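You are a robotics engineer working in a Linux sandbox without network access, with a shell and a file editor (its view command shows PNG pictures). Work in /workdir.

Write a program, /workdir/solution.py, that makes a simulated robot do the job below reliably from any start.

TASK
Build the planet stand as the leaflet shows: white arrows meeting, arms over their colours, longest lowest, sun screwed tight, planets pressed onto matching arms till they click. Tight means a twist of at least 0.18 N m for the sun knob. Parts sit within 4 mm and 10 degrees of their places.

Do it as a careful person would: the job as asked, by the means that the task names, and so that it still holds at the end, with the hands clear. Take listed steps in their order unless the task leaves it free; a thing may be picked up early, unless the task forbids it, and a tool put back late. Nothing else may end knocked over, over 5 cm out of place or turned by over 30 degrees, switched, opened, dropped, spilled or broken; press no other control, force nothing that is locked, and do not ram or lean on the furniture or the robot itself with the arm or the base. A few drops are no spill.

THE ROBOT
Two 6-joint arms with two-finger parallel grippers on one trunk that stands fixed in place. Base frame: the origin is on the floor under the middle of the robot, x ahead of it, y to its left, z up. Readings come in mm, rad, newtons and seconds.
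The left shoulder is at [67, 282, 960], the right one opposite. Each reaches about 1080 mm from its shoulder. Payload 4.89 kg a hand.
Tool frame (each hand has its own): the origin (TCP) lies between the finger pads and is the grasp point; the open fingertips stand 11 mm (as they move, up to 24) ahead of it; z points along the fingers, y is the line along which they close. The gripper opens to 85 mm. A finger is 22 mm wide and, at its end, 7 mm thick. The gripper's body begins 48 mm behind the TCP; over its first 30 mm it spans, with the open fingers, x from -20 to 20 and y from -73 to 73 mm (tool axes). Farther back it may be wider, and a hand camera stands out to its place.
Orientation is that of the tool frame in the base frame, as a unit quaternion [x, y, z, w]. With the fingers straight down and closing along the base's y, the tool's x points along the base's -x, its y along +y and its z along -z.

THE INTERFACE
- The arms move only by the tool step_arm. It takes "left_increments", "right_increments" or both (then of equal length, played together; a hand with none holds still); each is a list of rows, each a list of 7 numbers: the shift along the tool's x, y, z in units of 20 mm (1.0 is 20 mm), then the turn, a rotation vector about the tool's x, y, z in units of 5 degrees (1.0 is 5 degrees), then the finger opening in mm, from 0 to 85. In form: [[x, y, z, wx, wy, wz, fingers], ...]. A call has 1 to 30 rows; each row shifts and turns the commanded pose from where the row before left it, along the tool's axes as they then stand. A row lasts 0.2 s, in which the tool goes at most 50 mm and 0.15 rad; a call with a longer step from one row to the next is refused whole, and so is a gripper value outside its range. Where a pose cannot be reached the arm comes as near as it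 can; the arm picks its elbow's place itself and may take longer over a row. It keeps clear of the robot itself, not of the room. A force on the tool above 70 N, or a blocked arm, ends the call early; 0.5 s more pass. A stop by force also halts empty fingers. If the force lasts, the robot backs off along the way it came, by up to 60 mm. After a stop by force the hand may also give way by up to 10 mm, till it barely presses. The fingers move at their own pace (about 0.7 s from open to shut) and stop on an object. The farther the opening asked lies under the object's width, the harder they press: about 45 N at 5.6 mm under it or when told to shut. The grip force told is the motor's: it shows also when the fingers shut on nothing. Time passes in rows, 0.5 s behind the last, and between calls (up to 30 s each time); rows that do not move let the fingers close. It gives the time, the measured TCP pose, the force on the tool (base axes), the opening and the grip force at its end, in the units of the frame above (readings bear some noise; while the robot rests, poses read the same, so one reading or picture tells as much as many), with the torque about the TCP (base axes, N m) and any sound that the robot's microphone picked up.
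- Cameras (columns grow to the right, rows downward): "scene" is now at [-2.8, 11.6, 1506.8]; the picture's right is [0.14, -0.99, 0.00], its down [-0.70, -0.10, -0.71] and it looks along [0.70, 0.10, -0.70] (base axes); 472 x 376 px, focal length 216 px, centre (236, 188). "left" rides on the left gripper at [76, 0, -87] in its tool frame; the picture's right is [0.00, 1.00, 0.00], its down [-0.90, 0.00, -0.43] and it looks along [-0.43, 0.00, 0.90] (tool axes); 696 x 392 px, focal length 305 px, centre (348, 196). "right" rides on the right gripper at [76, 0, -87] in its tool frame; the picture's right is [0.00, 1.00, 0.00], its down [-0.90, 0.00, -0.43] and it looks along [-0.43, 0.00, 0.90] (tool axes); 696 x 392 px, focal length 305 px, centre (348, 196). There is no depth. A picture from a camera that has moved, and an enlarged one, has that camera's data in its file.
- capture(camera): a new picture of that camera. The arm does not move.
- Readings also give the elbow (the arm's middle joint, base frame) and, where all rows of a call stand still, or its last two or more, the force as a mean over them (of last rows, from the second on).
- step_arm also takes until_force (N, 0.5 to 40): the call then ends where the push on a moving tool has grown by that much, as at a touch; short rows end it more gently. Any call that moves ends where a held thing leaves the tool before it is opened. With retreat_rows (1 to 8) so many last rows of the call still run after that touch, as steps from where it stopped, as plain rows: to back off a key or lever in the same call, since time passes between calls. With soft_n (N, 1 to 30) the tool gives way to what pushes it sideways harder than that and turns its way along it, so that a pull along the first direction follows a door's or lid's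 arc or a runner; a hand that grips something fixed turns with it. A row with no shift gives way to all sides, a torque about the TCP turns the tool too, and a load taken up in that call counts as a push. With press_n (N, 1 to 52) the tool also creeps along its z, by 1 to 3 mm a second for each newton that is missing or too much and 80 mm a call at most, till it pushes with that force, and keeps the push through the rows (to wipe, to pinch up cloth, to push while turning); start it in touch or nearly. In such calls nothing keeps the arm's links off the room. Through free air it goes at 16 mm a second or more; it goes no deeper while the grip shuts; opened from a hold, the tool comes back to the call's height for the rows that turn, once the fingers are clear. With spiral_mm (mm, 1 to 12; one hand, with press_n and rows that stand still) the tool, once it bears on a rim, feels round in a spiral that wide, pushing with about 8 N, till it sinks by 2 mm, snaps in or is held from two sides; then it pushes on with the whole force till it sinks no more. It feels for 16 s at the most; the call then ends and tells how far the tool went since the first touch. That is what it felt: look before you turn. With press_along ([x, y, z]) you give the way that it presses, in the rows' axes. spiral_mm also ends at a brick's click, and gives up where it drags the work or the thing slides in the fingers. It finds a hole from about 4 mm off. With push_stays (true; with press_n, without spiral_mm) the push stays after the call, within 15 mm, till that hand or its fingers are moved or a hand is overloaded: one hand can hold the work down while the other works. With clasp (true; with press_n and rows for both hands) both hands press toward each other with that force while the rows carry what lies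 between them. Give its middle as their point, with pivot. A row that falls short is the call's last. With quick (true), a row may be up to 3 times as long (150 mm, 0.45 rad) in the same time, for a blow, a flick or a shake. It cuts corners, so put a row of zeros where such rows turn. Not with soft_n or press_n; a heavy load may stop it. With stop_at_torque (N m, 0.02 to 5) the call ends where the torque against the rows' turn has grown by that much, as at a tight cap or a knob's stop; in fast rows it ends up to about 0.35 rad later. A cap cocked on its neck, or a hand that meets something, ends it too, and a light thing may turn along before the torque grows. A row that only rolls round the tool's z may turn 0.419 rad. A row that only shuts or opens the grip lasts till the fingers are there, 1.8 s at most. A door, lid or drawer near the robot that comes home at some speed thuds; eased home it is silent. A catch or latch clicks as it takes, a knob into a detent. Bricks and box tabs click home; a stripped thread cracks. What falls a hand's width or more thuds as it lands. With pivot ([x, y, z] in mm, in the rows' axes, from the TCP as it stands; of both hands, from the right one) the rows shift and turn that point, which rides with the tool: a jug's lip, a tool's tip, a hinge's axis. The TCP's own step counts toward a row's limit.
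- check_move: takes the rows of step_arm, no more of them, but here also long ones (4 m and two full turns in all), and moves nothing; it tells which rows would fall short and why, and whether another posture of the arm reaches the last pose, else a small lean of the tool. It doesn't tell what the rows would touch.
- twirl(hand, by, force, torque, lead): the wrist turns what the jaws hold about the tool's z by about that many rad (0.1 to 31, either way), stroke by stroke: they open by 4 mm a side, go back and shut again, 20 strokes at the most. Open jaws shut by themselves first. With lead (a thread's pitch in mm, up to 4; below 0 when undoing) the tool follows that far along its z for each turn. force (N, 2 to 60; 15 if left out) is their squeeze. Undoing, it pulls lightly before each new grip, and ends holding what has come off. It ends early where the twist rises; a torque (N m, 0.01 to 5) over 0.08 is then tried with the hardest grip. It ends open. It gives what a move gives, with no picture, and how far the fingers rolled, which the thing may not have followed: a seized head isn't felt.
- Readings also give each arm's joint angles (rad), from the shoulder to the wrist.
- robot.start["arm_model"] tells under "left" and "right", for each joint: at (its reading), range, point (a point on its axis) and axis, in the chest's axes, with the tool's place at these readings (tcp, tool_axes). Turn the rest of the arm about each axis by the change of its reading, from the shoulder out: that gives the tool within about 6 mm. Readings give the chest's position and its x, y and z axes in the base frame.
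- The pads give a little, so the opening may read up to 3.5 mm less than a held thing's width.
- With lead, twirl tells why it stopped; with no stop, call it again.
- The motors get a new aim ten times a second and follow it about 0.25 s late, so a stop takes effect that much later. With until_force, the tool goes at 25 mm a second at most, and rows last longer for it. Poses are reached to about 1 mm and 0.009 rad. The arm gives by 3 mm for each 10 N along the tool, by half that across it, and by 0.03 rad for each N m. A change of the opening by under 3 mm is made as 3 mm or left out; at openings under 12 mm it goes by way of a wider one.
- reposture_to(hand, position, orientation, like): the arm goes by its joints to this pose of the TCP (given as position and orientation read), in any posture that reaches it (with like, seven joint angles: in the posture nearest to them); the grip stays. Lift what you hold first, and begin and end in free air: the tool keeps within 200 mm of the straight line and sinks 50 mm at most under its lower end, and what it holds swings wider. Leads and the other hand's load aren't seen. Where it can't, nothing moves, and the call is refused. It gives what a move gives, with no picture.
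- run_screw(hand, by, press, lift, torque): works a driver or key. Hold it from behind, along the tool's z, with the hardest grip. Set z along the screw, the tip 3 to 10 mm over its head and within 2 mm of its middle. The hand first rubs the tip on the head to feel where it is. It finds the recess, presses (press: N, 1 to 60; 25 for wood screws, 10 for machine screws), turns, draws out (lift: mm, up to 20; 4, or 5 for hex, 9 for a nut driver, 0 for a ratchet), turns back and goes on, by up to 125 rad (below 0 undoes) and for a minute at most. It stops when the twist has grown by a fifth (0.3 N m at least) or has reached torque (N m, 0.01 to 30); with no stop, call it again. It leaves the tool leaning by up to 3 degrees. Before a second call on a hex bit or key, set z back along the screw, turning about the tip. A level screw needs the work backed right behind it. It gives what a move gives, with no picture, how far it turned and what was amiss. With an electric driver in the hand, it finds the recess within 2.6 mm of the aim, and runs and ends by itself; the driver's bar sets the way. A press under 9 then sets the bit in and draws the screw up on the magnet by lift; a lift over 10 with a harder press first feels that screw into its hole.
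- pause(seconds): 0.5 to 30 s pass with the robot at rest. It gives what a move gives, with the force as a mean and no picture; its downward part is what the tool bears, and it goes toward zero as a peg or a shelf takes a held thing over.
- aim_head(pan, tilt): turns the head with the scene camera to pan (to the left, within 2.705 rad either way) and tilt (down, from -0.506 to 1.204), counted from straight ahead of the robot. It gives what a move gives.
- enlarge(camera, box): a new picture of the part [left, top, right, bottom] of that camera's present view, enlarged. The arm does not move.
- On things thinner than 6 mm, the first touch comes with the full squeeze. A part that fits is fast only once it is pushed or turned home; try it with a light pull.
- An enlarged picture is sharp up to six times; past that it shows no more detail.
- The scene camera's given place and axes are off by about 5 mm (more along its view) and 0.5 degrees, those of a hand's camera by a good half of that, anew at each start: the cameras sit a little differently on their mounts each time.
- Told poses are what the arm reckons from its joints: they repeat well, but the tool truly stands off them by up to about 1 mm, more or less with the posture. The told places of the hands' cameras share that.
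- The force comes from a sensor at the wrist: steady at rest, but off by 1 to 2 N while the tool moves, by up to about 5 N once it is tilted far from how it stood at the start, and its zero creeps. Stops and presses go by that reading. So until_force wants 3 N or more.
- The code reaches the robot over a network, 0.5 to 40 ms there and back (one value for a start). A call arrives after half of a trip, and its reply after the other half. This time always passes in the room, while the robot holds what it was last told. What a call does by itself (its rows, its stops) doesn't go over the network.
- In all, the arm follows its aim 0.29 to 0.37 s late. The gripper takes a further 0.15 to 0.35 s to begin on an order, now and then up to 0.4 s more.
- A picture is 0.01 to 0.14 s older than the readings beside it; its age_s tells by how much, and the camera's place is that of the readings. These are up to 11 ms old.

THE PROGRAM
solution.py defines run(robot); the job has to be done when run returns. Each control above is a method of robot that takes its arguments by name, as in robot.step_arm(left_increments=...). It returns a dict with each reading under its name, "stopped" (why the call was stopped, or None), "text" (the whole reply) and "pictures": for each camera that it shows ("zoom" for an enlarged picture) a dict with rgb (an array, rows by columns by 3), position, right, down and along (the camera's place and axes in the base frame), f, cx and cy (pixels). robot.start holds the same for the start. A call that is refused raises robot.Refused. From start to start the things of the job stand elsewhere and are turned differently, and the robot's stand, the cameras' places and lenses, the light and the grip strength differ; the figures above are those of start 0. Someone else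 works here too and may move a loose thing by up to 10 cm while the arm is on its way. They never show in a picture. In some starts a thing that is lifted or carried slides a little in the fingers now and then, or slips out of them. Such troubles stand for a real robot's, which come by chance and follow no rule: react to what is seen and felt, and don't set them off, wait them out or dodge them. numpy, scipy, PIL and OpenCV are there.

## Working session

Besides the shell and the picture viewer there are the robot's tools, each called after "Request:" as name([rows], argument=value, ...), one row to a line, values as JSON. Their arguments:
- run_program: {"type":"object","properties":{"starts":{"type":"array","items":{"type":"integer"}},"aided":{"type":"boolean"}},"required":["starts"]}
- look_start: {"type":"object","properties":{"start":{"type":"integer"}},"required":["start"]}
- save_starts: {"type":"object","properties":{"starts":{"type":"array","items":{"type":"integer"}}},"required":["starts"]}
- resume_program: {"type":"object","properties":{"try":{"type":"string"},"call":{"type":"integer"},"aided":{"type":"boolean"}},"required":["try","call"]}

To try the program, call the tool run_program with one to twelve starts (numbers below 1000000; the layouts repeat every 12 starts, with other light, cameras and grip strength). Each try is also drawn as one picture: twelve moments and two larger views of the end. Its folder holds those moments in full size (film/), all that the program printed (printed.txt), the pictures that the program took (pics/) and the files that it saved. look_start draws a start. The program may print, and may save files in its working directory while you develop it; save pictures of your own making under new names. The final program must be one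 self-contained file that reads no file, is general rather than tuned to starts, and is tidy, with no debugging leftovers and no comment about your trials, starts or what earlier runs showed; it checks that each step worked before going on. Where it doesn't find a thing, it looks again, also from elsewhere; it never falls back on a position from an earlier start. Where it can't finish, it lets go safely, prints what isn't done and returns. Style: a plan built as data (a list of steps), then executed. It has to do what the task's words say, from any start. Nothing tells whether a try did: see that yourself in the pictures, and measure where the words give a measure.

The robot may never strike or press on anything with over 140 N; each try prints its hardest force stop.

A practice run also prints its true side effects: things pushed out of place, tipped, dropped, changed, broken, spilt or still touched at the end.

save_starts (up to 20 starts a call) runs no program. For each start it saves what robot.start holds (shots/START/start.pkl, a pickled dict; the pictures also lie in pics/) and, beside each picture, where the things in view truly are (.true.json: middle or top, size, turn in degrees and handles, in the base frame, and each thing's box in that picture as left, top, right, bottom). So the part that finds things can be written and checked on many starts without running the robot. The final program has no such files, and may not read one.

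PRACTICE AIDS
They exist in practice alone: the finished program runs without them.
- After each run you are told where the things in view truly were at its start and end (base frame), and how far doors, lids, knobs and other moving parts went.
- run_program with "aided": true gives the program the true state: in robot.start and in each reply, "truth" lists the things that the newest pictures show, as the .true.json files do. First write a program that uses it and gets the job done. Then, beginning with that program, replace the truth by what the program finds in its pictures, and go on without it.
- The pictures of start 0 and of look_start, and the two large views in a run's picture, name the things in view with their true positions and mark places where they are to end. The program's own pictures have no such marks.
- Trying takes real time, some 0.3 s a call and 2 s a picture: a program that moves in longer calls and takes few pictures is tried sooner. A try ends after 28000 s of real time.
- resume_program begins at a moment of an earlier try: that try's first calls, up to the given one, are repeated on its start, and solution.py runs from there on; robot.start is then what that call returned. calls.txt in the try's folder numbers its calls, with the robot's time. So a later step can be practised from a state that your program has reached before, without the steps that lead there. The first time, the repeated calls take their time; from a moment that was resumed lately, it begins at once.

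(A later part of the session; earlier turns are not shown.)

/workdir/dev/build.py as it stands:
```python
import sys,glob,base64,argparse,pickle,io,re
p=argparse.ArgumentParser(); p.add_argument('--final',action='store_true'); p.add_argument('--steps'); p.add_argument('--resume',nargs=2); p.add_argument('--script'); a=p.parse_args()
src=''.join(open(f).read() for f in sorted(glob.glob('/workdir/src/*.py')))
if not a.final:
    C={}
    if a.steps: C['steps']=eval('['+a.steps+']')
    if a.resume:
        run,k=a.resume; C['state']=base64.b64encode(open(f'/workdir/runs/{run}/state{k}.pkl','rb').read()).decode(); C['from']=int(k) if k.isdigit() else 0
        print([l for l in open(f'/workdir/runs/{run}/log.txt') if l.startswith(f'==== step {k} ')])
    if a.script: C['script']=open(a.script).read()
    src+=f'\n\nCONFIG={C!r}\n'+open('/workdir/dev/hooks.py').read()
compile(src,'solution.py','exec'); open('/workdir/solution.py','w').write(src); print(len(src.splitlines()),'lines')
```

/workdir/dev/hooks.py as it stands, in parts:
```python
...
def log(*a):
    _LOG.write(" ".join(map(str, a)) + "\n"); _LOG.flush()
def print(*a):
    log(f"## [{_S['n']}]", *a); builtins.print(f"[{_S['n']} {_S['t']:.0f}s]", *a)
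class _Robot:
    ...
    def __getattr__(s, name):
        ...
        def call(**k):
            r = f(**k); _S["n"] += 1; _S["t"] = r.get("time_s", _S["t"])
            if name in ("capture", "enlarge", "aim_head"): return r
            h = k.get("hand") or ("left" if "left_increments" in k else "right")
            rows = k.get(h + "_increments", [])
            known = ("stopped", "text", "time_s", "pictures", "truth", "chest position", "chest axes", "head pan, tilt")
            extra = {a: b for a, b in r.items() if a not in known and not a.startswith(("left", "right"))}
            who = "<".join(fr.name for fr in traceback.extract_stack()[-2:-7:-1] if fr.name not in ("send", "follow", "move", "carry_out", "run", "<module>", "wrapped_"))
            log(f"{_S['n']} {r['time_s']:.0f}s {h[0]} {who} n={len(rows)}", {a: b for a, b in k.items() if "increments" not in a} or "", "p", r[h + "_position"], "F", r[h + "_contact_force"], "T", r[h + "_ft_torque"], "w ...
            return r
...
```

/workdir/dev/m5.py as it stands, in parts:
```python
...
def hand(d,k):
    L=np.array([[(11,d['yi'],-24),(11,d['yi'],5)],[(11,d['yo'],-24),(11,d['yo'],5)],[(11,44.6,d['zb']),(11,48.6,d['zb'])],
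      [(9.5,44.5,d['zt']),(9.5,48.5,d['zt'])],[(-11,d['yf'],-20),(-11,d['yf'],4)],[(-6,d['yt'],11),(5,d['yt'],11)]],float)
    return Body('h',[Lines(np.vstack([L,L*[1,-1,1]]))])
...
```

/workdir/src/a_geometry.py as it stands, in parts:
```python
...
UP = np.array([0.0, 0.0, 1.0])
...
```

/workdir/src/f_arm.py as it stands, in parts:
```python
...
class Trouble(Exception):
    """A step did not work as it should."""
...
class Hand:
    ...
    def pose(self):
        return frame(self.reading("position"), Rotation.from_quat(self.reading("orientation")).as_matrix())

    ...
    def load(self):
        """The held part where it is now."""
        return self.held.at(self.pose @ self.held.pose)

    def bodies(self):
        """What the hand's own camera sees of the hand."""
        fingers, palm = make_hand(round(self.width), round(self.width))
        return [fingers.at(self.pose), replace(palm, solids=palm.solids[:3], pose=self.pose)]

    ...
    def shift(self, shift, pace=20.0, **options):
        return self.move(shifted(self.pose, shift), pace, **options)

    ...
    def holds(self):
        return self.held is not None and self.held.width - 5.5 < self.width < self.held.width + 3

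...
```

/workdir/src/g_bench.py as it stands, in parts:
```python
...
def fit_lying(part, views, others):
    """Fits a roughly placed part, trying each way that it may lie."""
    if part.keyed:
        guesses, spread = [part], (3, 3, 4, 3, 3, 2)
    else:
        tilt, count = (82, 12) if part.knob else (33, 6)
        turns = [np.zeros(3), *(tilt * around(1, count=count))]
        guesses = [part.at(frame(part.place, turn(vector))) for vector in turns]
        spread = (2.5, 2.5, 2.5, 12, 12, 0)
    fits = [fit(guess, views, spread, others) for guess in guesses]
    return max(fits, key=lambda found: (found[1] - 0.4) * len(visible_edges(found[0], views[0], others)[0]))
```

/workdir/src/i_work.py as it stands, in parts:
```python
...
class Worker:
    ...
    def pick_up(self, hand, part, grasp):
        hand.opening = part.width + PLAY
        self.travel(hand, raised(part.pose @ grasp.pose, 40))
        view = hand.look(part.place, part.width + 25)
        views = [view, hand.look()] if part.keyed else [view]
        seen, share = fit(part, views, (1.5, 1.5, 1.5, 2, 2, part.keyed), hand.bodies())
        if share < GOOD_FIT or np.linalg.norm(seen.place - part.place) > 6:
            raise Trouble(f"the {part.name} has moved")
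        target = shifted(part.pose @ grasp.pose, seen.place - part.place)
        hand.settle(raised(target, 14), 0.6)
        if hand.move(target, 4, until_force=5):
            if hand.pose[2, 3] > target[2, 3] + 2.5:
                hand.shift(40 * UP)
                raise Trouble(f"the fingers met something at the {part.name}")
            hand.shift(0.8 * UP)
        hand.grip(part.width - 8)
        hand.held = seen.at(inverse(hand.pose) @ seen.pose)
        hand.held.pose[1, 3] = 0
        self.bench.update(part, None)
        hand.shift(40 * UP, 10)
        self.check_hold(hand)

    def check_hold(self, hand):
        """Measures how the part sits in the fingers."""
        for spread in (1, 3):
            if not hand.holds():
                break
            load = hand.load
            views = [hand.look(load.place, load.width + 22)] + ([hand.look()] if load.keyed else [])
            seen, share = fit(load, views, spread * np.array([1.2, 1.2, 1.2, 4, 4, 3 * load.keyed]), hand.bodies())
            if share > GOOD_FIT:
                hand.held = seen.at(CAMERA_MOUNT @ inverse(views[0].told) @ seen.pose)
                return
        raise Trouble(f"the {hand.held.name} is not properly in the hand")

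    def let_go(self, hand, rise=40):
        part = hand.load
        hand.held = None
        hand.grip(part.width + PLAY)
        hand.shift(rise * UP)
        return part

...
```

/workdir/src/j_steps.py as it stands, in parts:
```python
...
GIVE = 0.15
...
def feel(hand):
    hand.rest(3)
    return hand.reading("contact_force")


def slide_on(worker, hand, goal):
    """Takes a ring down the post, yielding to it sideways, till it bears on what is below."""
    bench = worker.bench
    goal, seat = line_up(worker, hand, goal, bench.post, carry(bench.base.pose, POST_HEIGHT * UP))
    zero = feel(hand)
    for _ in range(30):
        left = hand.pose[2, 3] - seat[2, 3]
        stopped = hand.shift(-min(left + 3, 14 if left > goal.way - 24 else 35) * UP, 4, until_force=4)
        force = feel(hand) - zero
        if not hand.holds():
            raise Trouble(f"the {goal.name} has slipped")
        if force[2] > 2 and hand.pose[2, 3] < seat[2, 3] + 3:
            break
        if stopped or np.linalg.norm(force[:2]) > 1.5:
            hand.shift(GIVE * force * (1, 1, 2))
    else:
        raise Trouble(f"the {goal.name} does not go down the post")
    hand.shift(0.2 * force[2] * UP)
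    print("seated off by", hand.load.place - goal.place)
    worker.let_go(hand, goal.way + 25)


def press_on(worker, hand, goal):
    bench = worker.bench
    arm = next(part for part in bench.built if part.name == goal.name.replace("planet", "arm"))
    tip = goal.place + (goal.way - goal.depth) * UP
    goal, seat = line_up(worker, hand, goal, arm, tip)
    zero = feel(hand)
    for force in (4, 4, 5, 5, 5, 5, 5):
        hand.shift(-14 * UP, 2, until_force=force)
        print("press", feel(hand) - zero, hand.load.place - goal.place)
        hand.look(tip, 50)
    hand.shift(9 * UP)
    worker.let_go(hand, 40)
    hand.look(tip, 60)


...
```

```bash
cd /workdir; cat > dev/l.sh <<'E'
#!/bin/bash
# l.sh START [from-step [to-step]] : log of the latest run
d=$(ls -d runs/*_start$1* | tail -1); echo $d
if [ -z "$2" ]; then cut -c1-${W:-210} $d/log.txt; else sed -n "/^==== step $2 /,/^==== step ${3:-99} /p" $d/log.txt | cut -c1-${W:-210}; fi
E
chmod +x dev/l.sh; dev/l.sh 0 0
```

```text
runs/013_start0
==== step 0 dial call 19 time 13.1
20 20s l travel<go_and_look<locate n=7  p [855.6, 296.9, 850.4] F [-0.2, -0.3, 0.3] T [0.04, -0.05, 0.01] w 85.1  
   fit8 look_round tray q=0.81 at [817.48  82.91 749.6 ] d [ 0.01 -1.23  0.  ] rot [-0.    0.    0.27] tilt 0.0 yaw 89.8
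   fit9 locate dial q=0.91 at [861.42 294.43 756.06] d [-1.05 -2.22 -1.54] rot [-0.23 -0.57  4.07] tilt 0.6 yaw 172.1
   grasp dial goal 4.76 left (36, 0) 0.6s
23 26s l travel<pick_up<fetch n=22  p [854.1, 290.1, 816.4] F [0.7, -2.3, 1.4] T [0.19, 0.17, 0.23] w 46.5  
   fit10 pick_up dial q=0.86 at [861.01 294.93 755.35] d [-0.41  0.5  -0.71] rot [ 0.52 -1.25  0.41] tilt 1.9 yaw 172.5
26 27s l settle<pick_up n=2  p [853.1, 290.0, 789.9] F [0.6, -2.4, 1.8] T [0.19, 0.18, 0.23] w 46.5  
27 28s l settle<pick_up n=1  p [853.8, 291.2, 789.8] F [0.7, -2.2, 1.6] T [0.17, 0.19, 0.22] w 46.5  
28 29s l settle<pick_up n=1  p [853.0, 289.8, 790.5] F [0.2, -2.5, 1.4] T [0.22, 0.11, 0.22] w 46.5  
29 30s l pick_up<fetch n=4 {'until_force': 5} p [853.6, 290.7, 776.0] F [0.6, -2.5, 2.7] T [0.22, 0.18, 0.24] w 46.5  
30 32s l rest<grip<pick_up<fetch n=1  p [853.7, 290.5, 777.3] F [-2.6, -2.9, 4.1] T [0.43, 0.25, 0.41] w 36.1  
31 34s l shift<pick_up n=5  p [853.7, 290.6, 815.4] F [0.5, -2.5, -0.8] T [0.22, 0.12, 0.21] w 36.1  
   fit11 check_hold dial q=0.79 at [861.34 295.23 793.4 ] d [ 0.37  0.15 -0.05] rot [-0.78  0.28 -0.73] tilt 1.6 yaw 171.8
34 42s l travel<line_up<slide_on n=30  p [790.5, 174.5, 960.3] F [-0.1, -2.2, 1.1] T [0.32, 0.21, 0.2] w 36.1  
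35 46s l travel<line_up<slide_on n=21  p [853.7, 89.7, 945.3] F [-0.8, -2.3, 1.8] T [0.49, 0.14, 0.22] w 36.1  
   fit12 line_up post q=0.91 at [860.21  84.38 773.1 ] d [0.5  0.49 0.  ] rot [-0.  0. -0.] tilt 0.0 yaw 90.0
37 48s l travel<line_up<slide_on n=1  p [853.9, 90.7, 944.8] F [-0.3, -2.5, 1.8] T [0.51, 0.2, 0.21] w 36.1  
   fit13 check_hold dial q=0.79 at [859.75  84.32 921.92] d [ 0.24 -0.61 -0.57] rot [1.79 2.19 0.37] tilt 3.2 yaw 90.3
40 49s l settle<line_up n=1  p [854.1, 90.8, 931.8] F [0.0, -2.7, 2.5] T [0.61, 0.28, 0.24] w 36.1  
41 49s l settle<line_up n=1  p [853.4, 91.6, 932.5] F [0.3, -2.4, 2.0] T [0.56, 0.3, 0.2] w 36.1  
42 50s l settle<line_up n=1  p [853.4, 91.6, 932.3] F [0.3, -2.6, 2.0] T [0.57, 0.31, 0.2] w 36.1  
43 52s l rest<feel<slide_on n=3  p [853.4, 91.6, 932.4] F [0.2, -2.3, 2.1] T [0.56, 0.29, 0.21] w 36.1  
44 53s l shift<slide_on n=4 {'until_force': 4} p [852.9, 91.1, 918.6] F [-0.1, -2.6, 2.3] T [0.6, 0.24, 0.25] w 36.1  
45 54s l rest<feel<slide_on n=3  p [852.9, 91.2, 918.4] F [-0.3, -2.5, 2.2] T [0.58, 0.22, 0.26] w 36.1  
46 56s l shift<slide_on n=4 {'until_force': 4} p [853.7, 91.3, 904.0] F [0.6, -2.6, 2.3] T [0.67, 0.28, 0.26] w 36.1  
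47 57s l rest<feel<slide_on n=3  p [853.6, 91.3, 904.2] F [0.5, -2.0, 2.0] T [0.64, 0.31, 0.23] w 36.1  
48 58s l shift<slide_on n=9 {'until_force': 4} p [853.3, 91.5, 891.8] F [1.3, -2.4, 1.6] T [0.57, 0.24, 0.24] w 36.1 stopped in row 6 (left hand): the force on the tool changed by as much as was asked; the comm
49 60s l rest<feel<slide_on n=3  p [853.4, 91.4, 891.3] F [-0.2, -2.3, 1.9] T [0.53, 0.28, 0.21] w 36.1  
50 61s l shift<slide_on n=1  p [853.4, 91.4, 891.3] F [-0.1, -2.2, 2.1] T [0.54, 0.28, 0.21] w 36.1  
51 62s l shift<slide_on n=9 {'until_force': 4} p [853.7, 91.5, 885.6] F [0.8, -1.9, 1.8] T [0.58, 0.28, 0.23] w 36.1 stopped in row 4 (left hand): the force on the tool changed by as much as was asked; the comm
52 63s l rest<feel<slide_on n=3  p [853.7, 91.5, 885.6] F [-0.3, -2.1, 1.9] T [0.56, 0.27, 0.22] w 36.1  
53 64s l shift<slide_on n=1  p [853.7, 91.5, 885.6] F [-0.4, -2.3, 1.8] T [0.57, 0.25, 0.24] w 36.1  
54 65s l shift<slide_on n=9 {'until_force': 4} p [853.7, 91.6, 884.8] F [0.1, -2.6, 1.6] T [0.52, 0.23, 0.21] w 36.1 stopped in row 3 (left hand): the force on the tool changed by as much as was asked; the comm
55 66s l rest<feel<slide_on n=3  p [853.5, 91.8, 884.7] F [2.9, -2.3, 2.3] T [0.56, 0.2, 0.26] w 36.1  
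56 67s l shift<slide_on n=1  p [853.4, 91.7, 884.0] F [0.5, -2.5, 2.3] T [0.58, 0.27, 0.22] w 36.1  
57 69s l shift<slide_on n=9 {'until_force': 4} p [853.7, 91.8, 849.7] F [-0.5, -2.3, 2.4] T [0.56, 0.3, 0.23] w 36.1  
58 71s l rest<feel<slide_on n=3  p [853.7, 91.8, 849.6] F [-0.3, -2.4, 2.3] T [0.56, 0.27, 0.24] w 36.1  
59 73s l shift<slide_on n=9 {'until_force': 4} p [853.7, 91.2, 813.9] F [-1.0, -2.2, 2.8] T [0.59, 0.27, 0.26] w 36.1  
60 74s l rest<feel<slide_on n=3  p [853.7, 91.2, 813.8] F [-0.8, -2.4, 2.8] T [0.6, 0.26, 0.26] w 36.1  
61 76s l shift<slide_on n=4 {'until_force': 4} p [853.9, 91.6, 803.3] F [-0.1, -2.9, 3.6] T [0.53, 0.33, 0.28] w 36.1 stopped in row 4 (left hand): the force on the tool changed by as much as was asked; the com
62 77s l rest<feel<slide_on n=3  p [853.9, 91.6, 803.4] F [-0.3, -2.8, 2.9] T [0.57, 0.31, 0.26] w 36.1  
63 78s l shift<slide_on n=1  p [853.9, 91.6, 803.4] F [-0.5, -2.6, 3.1] T [0.57, 0.31, 0.26] w 36.1  
64 79s l shift<slide_on n=1 {'until_force': 4} p [853.9, 91.6, 803.3] F [0.1, -2.3, 4.6] T [0.45, 0.38, 0.21] w 36.1 stopped in row 1 (left hand): the force on the tool changed by as much as was asked; the comm
65 80s l rest<feel<slide_on n=3  p [853.9, 91.7, 803.1] F [0.2, -2.7, 4.8] T [0.44, 0.39, 0.24] w 36.1  
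66 81s l shift<slide_on n=1  p [853.9, 91.6, 803.5] F [0.0, -2.5, 2.9] T [0.56, 0.28, 0.24] w 36.1  
## [66] seated off by [0.55 0.42 0.03]
67 82s l rest<grip<let_go<slide_on n=1  p [853.8, 90.8, 803.3] F [-0.1, -2.5, 4.3] T [0.57, 0.26, 0.23] w 46.0  
68 85s l shift<let_go n=8  p [853.4, 90.8, 953.3] F [0.1, -2.2, 4.1] T [0.52, 0.25, 0.19] w 46.0  
==== step 1 blue arm call 68 time 84.8
69 90s l travel<park<travel n=25  p [399.5, 408.1, 1089.9] F [0.3, -0.4, 0.0] T [0.05, 0.02, -0.01] w 46.0  
70 91s l settle<travel n=1  p [400.7, 410.2, 1089.8] F [-0.1, -0.1, 0.3] T [0.02, -0.02, -0.02] w 46.0  
71 96s r travel<go_and_look<locate n=18  p [757.6, -125.4, 857.9] F [0.2, -0.5, 0.0] T [0.08, 0.01, 0.0] w 85.1  
   fit14 look_round tray q=0.57 at [821.11  82.9  749.6 ] d [ 3.63 -0.01  0.  ] rot [0.   0.   0.24] tilt 0.0 yaw 90.0
   fit15 locate blue arm q=0.89 at [ 770.02 -174.61  752.81] d [ 1.3  -0.01 -1.79] rot [-0.47 -1.85  0.92] tilt 1.9 yaw 90.9
   grasp blue arm goal 5.16 right (36, 0) 1.1s
74 102s r travel<pick_up<fetch n=18  p [767.8, -183.8, 813.9] F [2.2, 0.2, 0.1] T [-0.02, 0.27, 0.23] w 38.0  
   fit16 pick_up blue arm q=0.89 at [ 769.22 -174.39  753.82] d [-0.8   0.23  1.02] rot [-0.32  1.53  0.29] tilt 0.8 yaw 91.2
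77 103s r settle<pick_up n=2  p [767.0, -183.1, 789.3] F [2.6, -0.2, 0.0] T [0.03, 0.31, 0.25] w 38.0  
78 104s r pick_up<fetch n=4 {'until_force': 5} p [766.6, -183.0, 774.9] F [1.9, 0.2, 0.5] T [-0.06, 0.22, 0.18] w 38.0  
79 106s r rest<grip<pick_up<fetch n=1  p [766.6, -183.2, 775.8] F [-0.4, -0.1, 3.4] T [0.0, 0.36, 0.22] w 28.1  
80 108s r shift<pick_up n=5  p [766.5, -183.1, 814.6] F [1.8, -0.2, -1.3] T [0.03, 0.21, 0.16] w 28.1  
   fit17 check_hold blue arm q=0.86 at [ 768.89 -174.29  792.51] d [ 0.18 -0.05 -0.1 ] rot [-0.35 -0.08 -0.48] tilt 1.4 yaw 90.7
83 112s r travel<line_up<slide_on n=14  p [858.4, 75.0, 940.5] F [2.0, -0.2, -0.8] T [0.0, 0.22, 0.21] w 28.1  
   fit18 line_up post q=0.89 at [860.29  85.49 773.1 ] d [ 0.58  1.59 -0.  ] rot [-0.  0.  0.] tilt 0.0 yaw 90.0
85 112s r travel<line_up<slide_on n=1  p [858.4, 75.1, 939.7] F [2.1, -0.3, -0.9] T [0.01, 0.24, 0.23] w 28.1  
   fit19 check_hold blue arm q=0.85 at [860.7   84.4  918.56] d [ 0.53  0.36 -0.3 ] rot [ 0.71  0.09 -0.08] tilt 0.6 yaw 89.9
88 114s r settle<line_up n=1  p [858.3, 77.2, 926.9] F [2.2, -0.3, -1.0] T [0.01, 0.25, 0.22] w 28.1  
89 114s r settle<line_up n=1  p [858.2, 77.1, 927.9] F [2.1, -0.5, -0.8] T [0.01, 0.26, 0.21] w 28.1  
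90 115s r settle<line_up n=1  p [858.3, 75.8, 927.7] F [2.5, -0.4, -0.4] T [-0.02, 0.3, 0.24] w 28.1  
91 116s r rest<feel<slide_on n=3  p [858.3, 75.9, 927.7] F [2.7, -0.1, -0.9] T [-0.02, 0.31, 0.25] w 28.1  
92 118s r shift<slide_on n=4 {'until_force': 4} p [858.6, 76.1, 913.6] F [2.2, -0.5, -0.6] T [0.0, 0.27, 0.22] w 28.1  
93 119s r rest<feel<slide_on n=3  p [858.6, 76.1, 913.9] F [2.1, -0.4, -0.6] T [-0.01, 0.25, 0.21] w 28.1  
94 120s r shift<slide_on n=4 {'until_force': 4} p [858.3, 76.4, 899.4] F [1.8, -0.4, -0.5] T [0.02, 0.28, 0.24] w 28.1  
95 122s r rest<feel<slide_on n=3  p [858.3, 76.4, 899.3] F [1.8, -0.6, -0.8] T [0.04, 0.25, 0.21] w 28.1  
96 124s r shift<slide_on n=9 {'until_force': 4} p [858.3, 76.1, 865.0] F [1.9, -0.2, -0.1] T [-0.06, 0.24, 0.2] w 28.1  
97 125s r rest<feel<slide_on n=3  p [858.3, 76.1, 864.9] F [2.1, 0.0, -0.2] T [-0.08, 0.24, 0.22] w 28.1  
98 128s r shift<slide_on n=9 {'until_force': 4} p [858.4, 76.1, 830.0] F [2.3, 0.1, -0.7] T [-0.02, 0.3, 0.26] w 28.1  
99 129s r rest<feel<slide_on n=3  p [858.4, 76.2, 830.0] F [2.9, 0.2, -0.4] T [-0.08, 0.34, 0.28] w 28.1  
100 131s r shift<slide_on n=6 {'until_force': 4} p [858.3, 76.2, 812.5] F [2.2, -0.1, 0.9] T [-0.01, 0.21, 0.22] w 28.1 stopped in row 6 (right hand): the force on the tool changed by as much as was asked; the 
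101 132s r rest<feel<slide_on n=3  p [858.3, 76.2, 812.5] F [2.2, 0.1, 0.5] T [-0.04, 0.22, 0.21] w 28.1  
102 133s r shift<slide_on n=1  p [858.3, 76.2, 812.5] F [2.2, 0.0, 0.3] T [-0.02, 0.23, 0.22] w 28.1  
103 134s r shift<slide_on n=1 {'until_force': 4} p [858.3, 76.2, 812.5] F [2.3, 0.2, 0.9] T [-0.02, 0.22, 0.22] w 28.1 stopped in row 1 (right hand): the force on the tool changed by as much as was asked; the c
104 135s r rest<feel<slide_on n=3  p [858.3, 76.2, 812.5] F [2.2, 0.1, 0.6] T [-0.04, 0.23, 0.21] w 28.1  
105 136s r shift<slide_on n=1  p [858.3, 76.2, 812.5] F [2.1, 0.1, 0.3] T [-0.01, 0.21, 0.2] w 28.1  
106 137s r shift<slide_on n=1 {'until_force': 4} p [857.8, 76.1, 812.5] F [2.3, 0.1, 0.6] T [0.02, 0.23, 0.21] w 28.1 stopped in row 1 (right hand): the force on the tool changed by as much as was asked; the co
107 138s r rest<feel<slide_on n=3  p [857.8, 76.1, 812.5] F [2.1, 0.4, 0.0] T [-0.01, 0.25, 0.21] w 28.1  
108 139s r shift<slide_on n=1  p [857.9, 76.1, 812.5] F [2.2, 0.4, -0.1] T [-0.02, 0.26, 0.23] w 28.1  
109 140s r shift<slide_on n=1 {'until_force': 4} p [857.9, 76.0, 812.5] F [2.6, 0.2, 0.6] T [-0.01, 0.25, 0.21] w 28.1 stopped in row 1 (right hand): the force on the tool changed by as much as was asked; the c
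110 142s r rest<feel<slide_on n=3  p [857.8, 76.1, 812.5] F [2.2, 0.3, 0.3] T [-0.04, 0.23, 0.21] w 28.1  
111 142s r shift<slide_on n=1  p [857.8, 76.1, 812.5] F [2.6, 0.2, 0.1] T [-0.02, 0.3, 0.25] w 28.1  
112 144s r shift<slide_on n=1 {'until_force': 4} p [857.9, 76.0, 812.5] F [2.3, 0.3, 0.5] T [-0.02, 0.25, 0.22] w 28.1 stopped in row 1 (right hand): the force on the tool changed by as much as was asked; the c
113 145s r rest<feel<slide_on n=3  p [857.8, 76.0, 812.5] F [2.3, 0.2, 0.1] T [-0.01, 0.25, 0.22] w 28.1  
114 146s r shift<slide_on n=1  p [857.8, 76.0, 812.5] F [2.1, -0.3, 0.0] T [0.04, 0.22, 0.21] w 28.1  
115 147s r shift<slide_on n=1 {'until_force': 4} p [857.9, 76.0, 812.5] F [2.4, 0.5, 0.8] T [-0.03, 0.28, 0.24] w 28.1 stopped in row 1 (right hand): the force on the tool changed by as much as was asked; the c
116 148s r rest<feel<slide_on n=3  p [857.9, 76.0, 812.5] F [2.1, 0.4, 0.4] T [-0.04, 0.22, 0.2] w 28.1  
117 149s r shift<slide_on n=1  p [857.8, 76.0, 812.5] F [2.2, 0.3, 0.1] T [0.0, 0.24, 0.21] w 28.1  
118 150s r shift<slide_on n=1 {'until_force': 4} p [857.9, 76.0, 812.5] F [2.0, 0.3, 0.7] T [0.02, 0.23, 0.2] w 28.1 stopped in row 1 (right hand): the force on the tool changed by as much as was asked; the com
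119 151s r rest<feel<slide_on n=3  p [857.9, 76.0, 812.5] F [2.4, 0.4, 0.0] T [0.02, 0.26, 0.23] w 28.1  
120 152s r shift<slide_on n=1  p [857.9, 76.0, 812.5] F [2.3, 0.2, 0.3] T [0.0, 0.26, 0.23] w 28.1  
121 153s r shift<slide_on n=1 {'until_force': 4} p [857.7, 76.0, 812.4] F [2.5, 0.2, 1.0] T [0.0, 0.24, 0.22] w 28.1 stopped in row 1 (right hand): the force on the tool changed by as much as was asked; the com
122 154s r rest<feel<slide_on n=3  p [857.7, 76.0, 812.4] F [2.4, 0.3, 0.1] T [0.02, 0.23, 0.2] w 28.1  
123 155s r shift<slide_on n=1  p [857.7, 76.0, 812.4] F [2.4, 0.2, 0.3] T [0.01, 0.22, 0.21] w 28.1  
124 156s r shift<slide_on n=1 {'until_force': 4} p [857.8, 76.0, 812.4] F [2.3, 0.3, 0.1] T [0.05, 0.22, 0.2] w 28.1 stopped in row 1 (right hand): the force on the tool changed by as much as was asked; the com
125 157s r rest<feel<slide_on n=3  p [857.8, 76.0, 812.4] F [2.2, 0.0, 0.1] T [0.05, 0.22, 0.21] w 28.1  
126 158s r shift<slide_on n=1  p [857.8, 76.0, 812.4] F [1.9, -0.2, 0.2] T [0.06, 0.2, 0.19] w 28.1  
127 159s r shift<slide_on n=1 {'until_force': 4} p [857.7, 76.0, 812.4] F [2.9, 0.2, 0.9] T [0.02, 0.25, 0.22] w 28.1 stopped in row 1 (right hand): the force on the tool changed by as much as was asked; the co
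128 160s r rest<feel<slide_on n=3  p [857.7, 76.0, 812.4] F [2.7, 0.4, 0.5] T [-0.02, 0.26, 0.23] w 28.1  
129 161s r shift<slide_on n=1  p [857.7, 76.0, 812.4] F [2.3, 0.4, 0.3] T [-0.01, 0.21, 0.2] w 28.1  
130 162s r shift<slide_on n=1 {'until_force': 4} p [857.7, 76.0, 812.4] F [2.8, 0.3, 0.1] T [0.05, 0.24, 0.22] w 28.1 stopped in row 1 (right hand): the force on the tool changed by as much as was asked; the co
131 164s r rest<feel<slide_on n=3  p [857.7, 76.0, 812.4] F [2.4, 0.1, 0.2] T [0.01, 0.25, 0.21] w 28.1  
132 164s r shift<slide_on n=1  p [857.7, 76.0, 812.4] F [2.4, 0.1, 0.2] T [0.01, 0.25, 0.21] w 28.1  
133 166s r shift<slide_on n=1 {'until_force': 4} p [857.7, 76.0, 812.4] F [2.5, 0.1, 0.6] T [0.02, 0.21, 0.2] w 28.1 stopped in row 1 (right hand): the force on the tool changed by as much as was asked; the com
134 167s r rest<feel<slide_on n=3  p [857.7, 76.0, 812.4] F [2.5, 0.0, -0.1] T [0.05, 0.23, 0.21] w 28.1  
135 168s r shift<slide_on n=1  p [857.7, 76.0, 812.4] F [2.4, 0.3, 0.3] T [-0.01, 0.23, 0.21] w 28.1  
136 169s r shift<slide_on n=1 {'until_force': 4} p [857.7, 76.0, 812.4] F [2.7, 0.2, 0.2] T [0.06, 0.23, 0.21] w 28.1 stopped in row 1 (right hand): the force on the tool changed by as much as was asked; the co
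137 170s r rest<feel<slide_on n=3  p [857.7, 76.0, 812.4] F [2.7, 0.2, -0.2] T [0.05, 0.23, 0.21] w 28.1  
138 171s r shift<slide_on n=1  p [857.7, 76.0, 812.4] F [2.2, 0.4, 0.1] T [-0.01, 0.2, 0.19] w 28.1  
139 172s r shift<slide_on n=1 {'until_force': 4} p [857.6, 76.1, 812.4] F [2.6, 0.2, 0.2] T [0.03, 0.22, 0.21] w 28.1 stopped in row 1 (right hand): the force on the tool changed by as much as was asked; the co
140 173s r rest<feel<slide_on n=3  p [857.6, 76.1, 812.4] F [2.6, 0.2, 0.1] T [0.0, 0.25, 0.22] w 28.1  
141 174s r shift<slide_on n=1  p [857.6, 76.1, 812.4] F [2.4, 0.2, -0.1] T [0.02, 0.24, 0.21] w 28.1  
142 175s r shift<slide_on n=1 {'until_force': 4} p [857.6, 76.0, 812.4] F [2.3, 0.2, 0.3] T [0.02, 0.22, 0.2] w 28.1 stopped in row 1 (right hand): the force on the tool changed by as much as was asked; the com
143 176s r rest<feel<slide_on n=3  p [857.6, 76.0, 812.4] F [2.1, 0.1, 0.0] T [0.01, 0.21, 0.2] w 28.1  
144 177s r shift<slide_on n=1  p [857.6, 76.0, 812.4] F [2.8, -0.3, 0.0] T [0.03, 0.22, 0.2] w 28.1  
145 178s r shift<slide_on n=1 {'until_force': 4} p [857.5, 76.3, 812.4] F [2.5, 0.2, 0.7] T [0.0, 0.24, 0.2] w 28.1 stopped in row 1 (right hand): the force on the tool changed by as much as was asked; the comm
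146 179s r rest<feel<slide_on n=3  p [857.5, 76.3, 812.4] F [2.3, 0.0, 0.0] T [0.04, 0.26, 0.22] w 28.1  
147 180s r shift<slide_on n=1  p [857.5, 76.3, 812.4] F [2.3, 0.0, 0.2] T [0.02, 0.28, 0.22] w 28.1  
148 181s r shift<slide_on n=1 {'until_force': 4} p [857.5, 76.3, 812.4] F [2.5, 0.2, 0.7] T [0.02, 0.21, 0.19] w 28.1 stopped in row 1 (right hand): the force on the tool changed by as much as was asked; the co
149 182s r rest<feel<slide_on n=3  p [857.5, 76.3, 812.4] F [2.5, 0.0, 0.0] T [0.05, 0.23, 0.2] w 28.1  
150 183s r shift<slide_on n=1  p [857.5, 76.3, 812.4] F [2.5, 0.1, 0.1] T [0.02, 0.24, 0.2] w 28.1  
151 184s r shift<slide_on n=1 {'until_force': 4} p [857.5, 76.3, 812.4] F [2.7, -0.2, 0.7] T [0.08, 0.25, 0.22] w 28.1 stopped in row 1 (right hand): the force on the tool changed by as much as was asked; the c
152 185s r rest<feel<slide_on n=3  p [857.5, 76.3, 812.4] F [2.4, 0.4, 0.2] T [-0.01, 0.22, 0.19] w 28.1  
153 186s r shift<slide_on n=1  p [857.5, 76.3, 812.4] F [2.4, 0.2, -0.2] T [0.05, 0.22, 0.2] w 28.1  
154 187s r shift<slide_on n=1 {'until_force': 4} p [857.5, 76.2, 812.4] F [2.3, 0.3, 0.5] T [0.03, 0.2, 0.18] w 28.1 stopped in row 1 (right hand): the force on the tool changed by as much as was asked; the com
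155 188s r rest<feel<slide_on n=3  p [857.5, 76.3, 812.4] F [2.7, 0.3, 0.0] T [0.03, 0.25, 0.21] w 28.1  
156 189s r shift<slide_on n=1  p [857.5, 76.3, 812.4] F [2.2, 0.1, 0.0] T [0.04, 0.2, 0.18] w 28.1  
157 190s r shift<slide_on n=1 {'until_force': 4} p [857.5, 76.3, 812.4] F [2.3, 0.0, 0.3] T [0.05, 0.2, 0.18] w 28.1 stopped in row 1 (right hand): the force on the tool changed by as much as was asked; the com
158 192s r rest<feel<slide_on n=3  p [857.5, 76.3, 812.4] F [2.5, 0.1, 0.0] T [0.02, 0.23, 0.2] w 28.1  
159 192s r shift<slide_on n=1  p [857.5, 76.3, 812.4] F [2.6, -0.1, 0.1] T [0.03, 0.25, 0.22] w 28.1  
160 193s r shift<slide_on n=1 {'until_force': 4} p [857.5, 76.3, 812.4] F [2.7, 0.1, 0.4] T [0.02, 0.22, 0.19] w 28.1 stopped in row 1 (right hand): the force on the tool changed by as much as was asked; the co
161 195s r rest<feel<slide_on n=3  p [857.5, 76.3, 812.4] F [2.5, -0.3, 0.2] T [0.03, 0.23, 0.21] w 28.1  
162 195s r shift<slide_on n=1  p [857.5, 76.3, 812.4] F [2.3, 0.2, 0.0] T [-0.02, 0.23, 0.19] w 28.1  
163 196s r shift<slide_on n=1 {'until_force': 4} p [857.5, 76.3, 812.4] F [2.5, 0.0, 0.4] T [0.03, 0.21, 0.18] w 28.1 stopped in row 1 (right hand): the force on the tool changed by as much as was asked; the co
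164 198s r rest<feel<slide_on n=3  p [857.5, 76.3, 812.4] F [2.1, -0.2, 0.1] T [0.04, 0.2, 0.19] w 28.1  
165 198s r shift<slide_on n=1  p [857.5, 76.3, 812.4] F [2.3, 0.1, 0.1] T [0.01, 0.22, 0.19] w 28.1  
166 200s r shift<slide_on n=1 {'until_force': 4} p [857.5, 76.3, 812.4] F [2.8, -0.1, 0.5] T [0.03, 0.25, 0.21] w 28.1 stopped in row 1 (right hand): the force on the tool changed by as much as was asked; the c
167 201s r rest<feel<slide_on n=3  p [857.4, 76.3, 812.5] F [5.2, -1.4, 0.0] T [-0.03, 0.2, 0.18] w 28.1  
168 202s r shift<slide_on n=1  p [857.4, 76.3, 812.5] F [3.0, -0.1, 0.0] T [0.0, 0.28, 0.23] w 28.1  
169 203s r shift<slide_on n=1 {'until_force': 4} p [857.4, 76.3, 812.4] F [2.3, -0.2, 0.4] T [0.07, 0.21, 0.2] w 28.1 stopped in row 1 (right hand): the force on the tool changed by as much as was asked; the co
170 204s r rest<feel<slide_on n=3  p [857.4, 76.3, 812.4] F [2.3, -0.3, 0.0] T [0.07, 0.24, 0.21] w 28.1  
171 205s r shift<slide_on n=1  p [857.4, 76.3, 812.4] F [2.3, 0.1, 0.2] T [-0.01, 0.26, 0.22] w 28.1  
172 206s r shift<slide_on n=1 {'until_force': 4} p [857.5, 76.2, 812.4] F [2.5, -0.4, 0.5] T [0.05, 0.25, 0.22] w 28.1 stopped in row 1 (right hand): the force on the tool changed by as much as was asked; the c
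173 207s r rest<feel<slide_on n=3  p [857.5, 76.2, 812.5] F [1.9, 0.0, 0.3] T [0.0, 0.2, 0.18] w 28.1  
174 208s r shift<slide_on n=1  p [857.5, 76.2, 812.5] F [2.4, 0.0, 0.3] T [-0.02, 0.26, 0.22] w 28.1  
175 209s r shift<slide_on n=1 {'until_force': 4} p [857.5, 76.2, 812.4] F [2.5, 0.1, 0.4] T [0.07, 0.26, 0.23] w 28.1 stopped in row 1 (right hand): the force on the tool changed by as much as was asked; the co
176 210s r rest<feel<slide_on n=3  p [857.5, 76.2, 812.4] F [2.3, 0.2, 0.1] T [0.01, 0.24, 0.2] w 28.1  
177 211s r shift<slide_on n=1  p [857.5, 76.2, 812.5] F [2.3, -0.2, 0.3] T [0.03, 0.25, 0.22] w 28.1  
## [177] blue arm: the blue arm does not go down the post
Traceback (most recent call last):
  File "solution.py", line 1523, in run
    else: _run(robot)
          ~~~~^^^^^^^
  File "solution.py", line 1427, in run
    worker.park()
    ~~~~~~~~~~~^^
  File "solution.py", line 1114, in park
    self.travel(self.busy, self.parking(self.busy))
    ~~~~~~~~~~~^^^^^^^^^^^^^^^^^^^^^^^^^^^^^^^^^^^^
  File "solution.py", line 1107, in travel
    raise Trouble("no free way for the arm")
<run_path>.Trouble: no free way for the arm

## [177] CRASH  in travel
    raise Trouble("no free way for the arm")
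<run_path>.Trouble: no free way for the arm

==== end 177 211.0
```

```bash
cd /workdir; python3 - <<'E'
p='src/j_steps.py'; s=open(p).read()
old=s[s.index('    zero = feel(hand)\n    for _ in range(30):'):s.index('def press_on')]
new='''    zero = feel(hand)
    for _ in range(12):
        left = hand.pose[2, 3] - seat[2, 3]
        stopped = hand.shift(-(left + 3) * UP, 5, until_force=6)
        if not hand.holds():
            raise Trouble(f"the {goal.name} has slipped")
        if hand.pose[2, 3] < seat[2, 3] + 2.5:
            break
        hand.shift(GIVE * (feel(hand) - zero) * (1, 1, 2))
    else:
        raise Trouble(f"the {goal.name} does not go down the post")
    print("seated off by", hand.load.place - goal.place, bool(stopped))
    worker.let_go(hand, goal.way + 25)


'''
s=s.replace(old,new); open(p,'w').write(s)
p='src/g_bench.py'; s=open(p).read()
s=s.replace("guesses, spread = [part], (3, 3, 4, 3, 3, 2)","guesses, spread = [part], (3, 3, 4, 0.5, 0.5, 2)"); open(p,'w').write(s)
p='src/i_work.py'; s=open(p).read()
s=s.replace("(1.5, 1.5, 1.5, 2, 2, part.keyed), hand.bodies())","(1.5, 1.5, 1.5, 0.1, 0.1, 1) if part.keyed else (1.5, 1.5, 1.5, 2, 2, 0), hand.bodies())")
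s=s.replace("spread * np.array([1.2, 1.2, 1.2, 4, 4, 3 * load.keyed])","spread * np.array([1, 1, 1, 0.4, 0.4, 1] if load.keyed else [1, 1, 1, 4, 4, 0])"); open(p,'w').write(s)
p='dev/hooks.py'; s=open(p).read()
s=s.replace('''r["stopped"] or "", extra''','''(r["stopped"] or "").replace("the force on the tool changed by as much as was asked", "FORCE")[:70].split(";")[0], extra''')
s=s.replace('''"p", r[h + "_position"], "F", r[h + "_contact_force"], "T", r[h + "_ft_torque"], "w",''','''*r[h + "_position"], "F", *r[h + "_contact_force"], "T", *r[h + "_ft_torque"], "w",''')
open(p,'w').write(s)
E
python3 dev/build.py --steps 0,1,2,16
```

```text
1523 lines
```

Request:
run_program(starts=[0])

```text
start 0: the program ran to its end; ended at 223 s after 148 calls; force stops 0; side effects: none; picture: runs/014_start0/film.png
truly, at the start (base frame, mm): zodiac dial middle [861.0, 295.0, 755.0], turned -8.0 degrees; blue planet arm middle [768.0, -117.0, 764.0], turned 91.0 degrees; brass spacer middle [699.0, -225.0, 754.0], turned 130.0 degrees; orange planet arm middle [882.0, -161.0, 764.0], turned -94.0 degrees; brass spacer middle [993.0, -338.0, 745.0], turned 138.0 degrees; red planet arm middle [661.0, 45.0, 764.0], turned 169.0 degrees; brass spacer middle [926.0, -294.0, 754.0], turned 18.0 degrees; green planet arm middle [690.0, 205.0, 764.0], turned 96.0 degrees; brass spacer middle [698.0, -90.0, 754.0], turned 161.0 degrees; grey planet arm middle [938.0, -114.0, 764.0], turned -75.0 degrees; brass spacer middle [773.0, -249.0, 754.0], turned 114.0 degrees; blue planet middle [681.0, 424.0, 765.0], turned -90.0 degrees; orange planet middle [893.0, 531.0, 757.0], turned 67.0 degrees; green planet middle [862.0, 493.0, 762.0], turned 3.0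 degrees; grey planet middle [893.0, 423.0, 760.0], turned -149.0 degrees; sun knob middle [686.0, 335.0, 768.0], turned 95.0 degrees
truly, at the end (base frame, mm): zodiac dial middle [860.0, 85.0, 779.0], turned -90.0 degrees; blue planet arm middle [860.0, 143.0, 796.0], turned 90.0 degrees; brass spacer middle [699.0, -225.0, 754.0], turned 130.0 degrees; orange planet arm middle [882.0, -162.0, 764.0], turned -94.0 degrees; brass spacer middle [993.0, -338.0, 745.0], turned 138.0 degrees; red planet arm middle [661.0, 45.0, 764.0], turned 169.0 degrees; brass spacer middle [926.0, -294.0, 754.0], turned 18.0 degrees; green planet arm middle [690.0, 205.0, 764.0], turned 96.0 degrees; brass spacer middle [860.0, 85.0, 803.0], turned 43.0 degrees; grey planet arm middle [938.0, -114.0, 764.0], turned -75.0 degrees; blue planet middle [859.0, 211.0, 817.0], turned 155.0 degrees; orange planet middle [893.0, 531.0, 757.0], turned 67.0 degrees; red planet middle [789.0, 491.0, 761.0], turned -77.0 degrees; green planet middle [862.0, 493.0, 762.0], turned 3.0 degrees; grey planet middle [893.0, 423.0, 760.0], turned -149.0 degrees; sun knob middle [686.0, 335.0, 768.0], turned 95.0 degrees
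[45 60s] seated off by [ 0.09  1.14 -0.24] True
[74 106s] seated off by [-0.26 -0.8   0.93] True
[97 149s] seated off by [ 0.09  0.47 -0.1 ] False
[123 198s] press [ 0.3 -0.4  0.1] [-0.42  0.72 -1.01]
[126 201s] press [0.4 2.2 1. ] [ 0.39  1.05 -6.29]
[129 204s] press [1.4 3.8 1.3] [-0.1   2.   -9.79]
[132 207s] press [0.9 5.  2.7] [  0.01   2.29 -13.29]
[135 210s] press [0.9 5.3 2.8] [  0.21   2.19 -13.39]
[138 212s] press [1.1 5.  2.9] [  0.11   2.19 -13.39]
[141 215s] press [1.  5.  2.8] [  0.11   2.19 -13.29]
```

```bash
cd /workdir; dev/l.sh 0 0 | grep -v "settle<\|rest<feel" | head -70
```

```text
runs/014_start0
==== step 0 dial call 19 time 12.9
20 22s l travel<go_and_look<locate n=7  854.9 298.2 849.9 F -0.1 -0.2 -0.1 T 0.04 -0.01 -0.02 w 85.1  
   fit8 look_round tray q=0.91 at [817.1   82.25 749.8 ] d [-0.34 -2.18 -0.  ] rot [-0.    0.    0.27] tilt 0.0 yaw 89.8
   fit9 locate dial q=0.90 at [861.44 294.44 755.79] d [-2.25 -1.24 -2.02] rot [-0.19 -0.37  4.06] tilt 0.4 yaw 172.1
   grasp dial goal 4.77 left (36, 0) 0.8s
24 29s l travel<pick_up<fetch n=22  854.2 289.6 816.5 F 0.3 -2.8 1.4 T 0.22 0.12 0.23 w 46.5  
   fit10 pick_up dial q=0.78 at [861.23 294.72 756.92] d [-0.21  0.29  1.14] rot [0.04 0.03 0.44] tilt 0.4 yaw 172.5
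30 33s l pick_up<fetch n=4 {'until_force': 5} 854.0 291.0 776.9 F 0.5 -3.1 1.8 T 0.26 0.15 0.29 w 46.5  
31 35s l rest<grip<pick_up<fetch n=1  854.0 289.9 777.2 F -0.1 -3.4 2.3 T 0.17 0.0 0.23 w 36.1  
32 37s l shift<pick_up n=5  854.3 290.1 816.8 F 0.7 -2.8 -0.5 T 0.25 0.17 0.24 w 36.1  
   fit11 check_hold dial q=0.74 at [861.17 294.08 796.24] d [-0.56 -0.41 -0.26] rot [0.31 0.08 0.04] tilt 0.2 yaw 172.5
35 44s l travel<line_up<slide_on n=30  790.2 174.5 958.8 F 0.3 -2.1 1.3 T 0.33 0.29 0.18 w 36.1  
36 49s l travel<line_up<slide_on n=21  853.6 90.8 943.0 F -0.5 -2.2 1.7 T 0.5 0.17 0.21 w 36.1  
   fit12 line_up post q=0.83 at [860.33  84.19 773.3 ] d [0.57 0.21 0.  ] rot [-0.  0. -0.] tilt 0.0 yaw 90.0
38 50s l travel<line_up<slide_on n=1  855.2 90.2 942.6 F -0.5 -2.3 1.7 T 0.53 0.16 0.2 w 36.1  
   fit13 check_hold dial q=0.76 at [860.16  83.11 921.44] d [ 0.16 -0.71 -0.3 ] rot [ 0.13  0.03 -0.11] tilt 0.4 yaw 89.5
45 60s l shift<slide_on n=27 {'until_force': 6} 855.5 91.8 801.9 F -0.3 -2.8 2.8 T 0.59 0.2 0.19 w 36.1 stopped in row 27 (left hand): FORCE {'stopped in row 27 (left hand)': "the force on the tool changed by a
## [45] seated off by [ 0.09  1.14 -0.24] True
46 61s l rest<grip<let_go<slide_on n=1  855.5 91.8 802.0 F 0.1 -2.4 4.1 T 0.54 0.25 0.19 w 46.0  
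47 64s l shift<let_go n=8  855.1 92.0 951.8 F 0.2 -2.4 3.5 T 0.52 0.22 0.19 w 46.0  
==== step 1 blue arm call 47 time 63.5
48 69s l travel<park<travel n=25  400.6 411.3 1089.3 F 0.2 -0.4 0.2 T 0.05 0.02 -0.02 w 46.0  
50 75s r travel<go_and_look<locate n=18  756.1 -125.7 858.0 F 0.0 -0.4 0.3 T 0.07 0.01 -0.01 w 85.1  
   fit14 look_round tray q=0.92 at [820.86  82.23 749.8 ] d [ 3.76 -0.01 -0.  ] rot [0.   0.   0.22] tilt 0.0 yaw 90.0
   fit15 look_round spacer q=0.81 at [ 773.58 -248.13  754.55] d [ 1.14 -0.05 -0.25] rot [ 1.49 -0.94  0.  ] tilt 1.8 yaw -0.0
   fit16 locate blue arm q=0.88 at [ 770.16 -174.74  753.27] d [ 2.72  0.84 -1.54] rot [-0.12 -0.3   1.18] tilt 0.3 yaw 91.2
   grasp blue arm goal 5.31 right (36, 0) 1.5s
53 83s r travel<pick_up<fetch n=18  768.5 -182.8 815.0 F 1.9 0.2 0.1 T -0.02 0.22 0.19 w 38.0  
   fit17 pick_up blue arm q=0.87 at [ 769.55 -174.52  754.45] d [-0.62  0.22  1.18] rot [-0.02  0.01  0.11] tilt 0.3 yaw 91.3
59 87s r pick_up<fetch n=4 {'until_force': 5} 768.3 -182.9 776.2 F 2.0 -0.7 0.5 T 0.06 0.23 0.21 w 38.0  
60 89s r rest<grip<pick_up<fetch n=1  768.2 -182.9 776.1 F 2.0 -0.5 0.7 T 0.0 0.24 0.2 w 28.1  
61 91s r shift<pick_up n=4  768.1 -183.0 815.6 F 2.1 0.0 -1.1 T -0.01 0.24 0.18 w 28.1  
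   fit18 check_hold blue arm q=0.85 at [ 769.5  -174.67  794.07] d [ 0.01 -0.04  0.12] rot [-0.12  0.14  0.17] tilt 0.3 yaw 91.5
64 95s r travel<line_up<slide_on n=14  858.3 75.2 941.5 F 2.5 -0.6 -0.9 T 0.06 0.27 0.23 w 28.1  
   fit19 line_up post q=0.84 at [860.34  85.28 773.3 ] d [ 0.58  1.3  -0.  ] rot [-0.  0.  0.] tilt 0.0 yaw 90.0
67 97s r travel<line_up<slide_on n=1  858.4 75.9 940.3 F 2.3 -0.4 -0.9 T 0.03 0.27 0.23 w 28.1  
   fit20 check_hold blue arm q=0.82 at [860.01  84.15 918.8 ] d [ 0.41  0.37 -0.54] rot [-0.01  0.09  0.06] tilt 0.6 yaw 90.1
74 106s r shift<slide_on n=24 {'until_force': 6} 858.7 76.4 812.8 F 2.4 0.4 1.1 T 0.0 0.31 0.27 w 28.1 stopped in row 24 (right hand): FORCE {'stopped in row 24 (right hand)': "the force on the tool changed by 
## [74] seated off by [-0.26 -0.8   0.93] True
75 108s r rest<grip<let_go<slide_on n=1  858.7 75.6 813.0 F 2.2 -0.1 -0.3 T 0.04 0.25 0.21 w 37.5  
76 110s r shift<let_go n=7  859.3 75.6 949.7 F 2.3 -0.1 -0.4 T 0.07 0.27 0.21 w 37.5  
==== step 2 spacer call 76 time 109.6
77 112s r travel<go_and_look<locate n=9  700.0 -80.3 848.4 F 0.4 -0.8 0.5 T 0.11 0.08 0.01 w 37.5  
78 114s r rest<grip<go_and_look<locate n=1  700.7 -80.2 848.4 F 0.5 -0.6 0.0 T 0.11 0.07 0.0 w 85.1  
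   fit21 look_round tray q=0.84 at [820.4   81.99 749.8 ] d [-0.46 -0.24  0.  ] rot [-0. -0.  0.] tilt 0.0 yaw 90.0
   fit22 locate spacer q=0.93 at [697.98 -89.29 753.92] d [ 0.54 -0.38 -0.88] rot [0.38 0.17 0.2 ] tilt 0.4 yaw 0.2
   grasp spacer goal 4.61 right (31, 180) 0.7s
81 123s r travel<pick_up<fetch n=30  703.2 -89.6 823.2 F 0.6 -0.8 0.0 T 0.15 0.1 -0.06 w 35.2  
82 125s r travel<pick_up<fetch n=9  703.7 -92.5 815.5 F 2.0 -0.9 0.0 T 0.15 0.26 -0.01 w 35.2  
   fit23 pick_up spacer q=0.93 at [698.95 -88.9  753.54] d [ 0.97  0.39 -0.38] rot [-0.17 -0.31 -0.  ] tilt 0.3 yaw 0.2
85 128s r pick_up<fetch n=4 {'until_force': 5} 705.0 -91.8 775.1 F 1.4 -1.1 0.5 T 0.17 0.15 -0.05 w 35.2  
86 130s r rest<grip<pick_up<fetch n=1  705.1 -91.8 775.2 F 1.7 -1.2 0.4 T 0.17 0.2 -0.04 w 24.8  
87 131s r shift<pick_up n=5  704.6 -91.9 815.6 F 1.4 -1.0 -0.1 T 0.17 0.18 -0.06 w 24.8  
   fit24 check_hold spacer q=0.89 at [699.13 -87.5  793.77] d [ 0.39  0.99 -0.17] rot [ 0.34 -0.09  0.  ] tilt 0.6 yaw 0.2
89 139s r travel<line_up<slide_on n=29  853.1 80.5 940.0 F 1.0 0.7 -0.2 T -0.12 0.11 0.06 w 24.8  
   fit25 line_up post q=0.64 at [859.52  84.3  773.3 ] d [-0.24  0.32 -0.  ] rot [-0. -0. -0.] tilt 0.0 yaw 90.0
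91 140s r travel<line_up<slide_on n=1  854.2 80.7 939.3 F 0.9 0.5 0.1 T -0.09 0.13 0.08 w 24.8  
   fit26 check_hold spacer q=0.85 at [860.77  84.22 917.4 ] d [ 0.41  0.15 -1.09] rot [-0.24 -0.01 -0.  ] tilt 0.4 yaw -120.3
97 149s r shift<slide_on n=22 {'until_force': 6} 853.4 81.3 822.0 F 2.6 0.5 5.4 T -0.16 0.08 0.07 w 24.8  
## [97] seated off by [ 0.09  0.47 -0.1 ] False
98 150s r rest<grip<let_go<slide_on n=1  853.4 81.3 821.9 F 0.9 0.7 0.7 T -0.14 0.16 0.06 w 34.7  
99 152s r shift<let_go n=7  853.4 81.9 946.0 F 0.9 0.4 0.5 T -0.09 0.14 0.06 w 34.7  
==== step 3 orange arm call 99 time 152.3
==== step 4 spacer call 99 time 152.3
==== step 5 red arm call 99 time 152.3
==== step 6 spacer call 99 time 152.3
==== step 7 green arm call 99 time 152.3
==== step 8 spacer call 99 time 152.3
==== step 9 grey arm call 99 time 152.3
```

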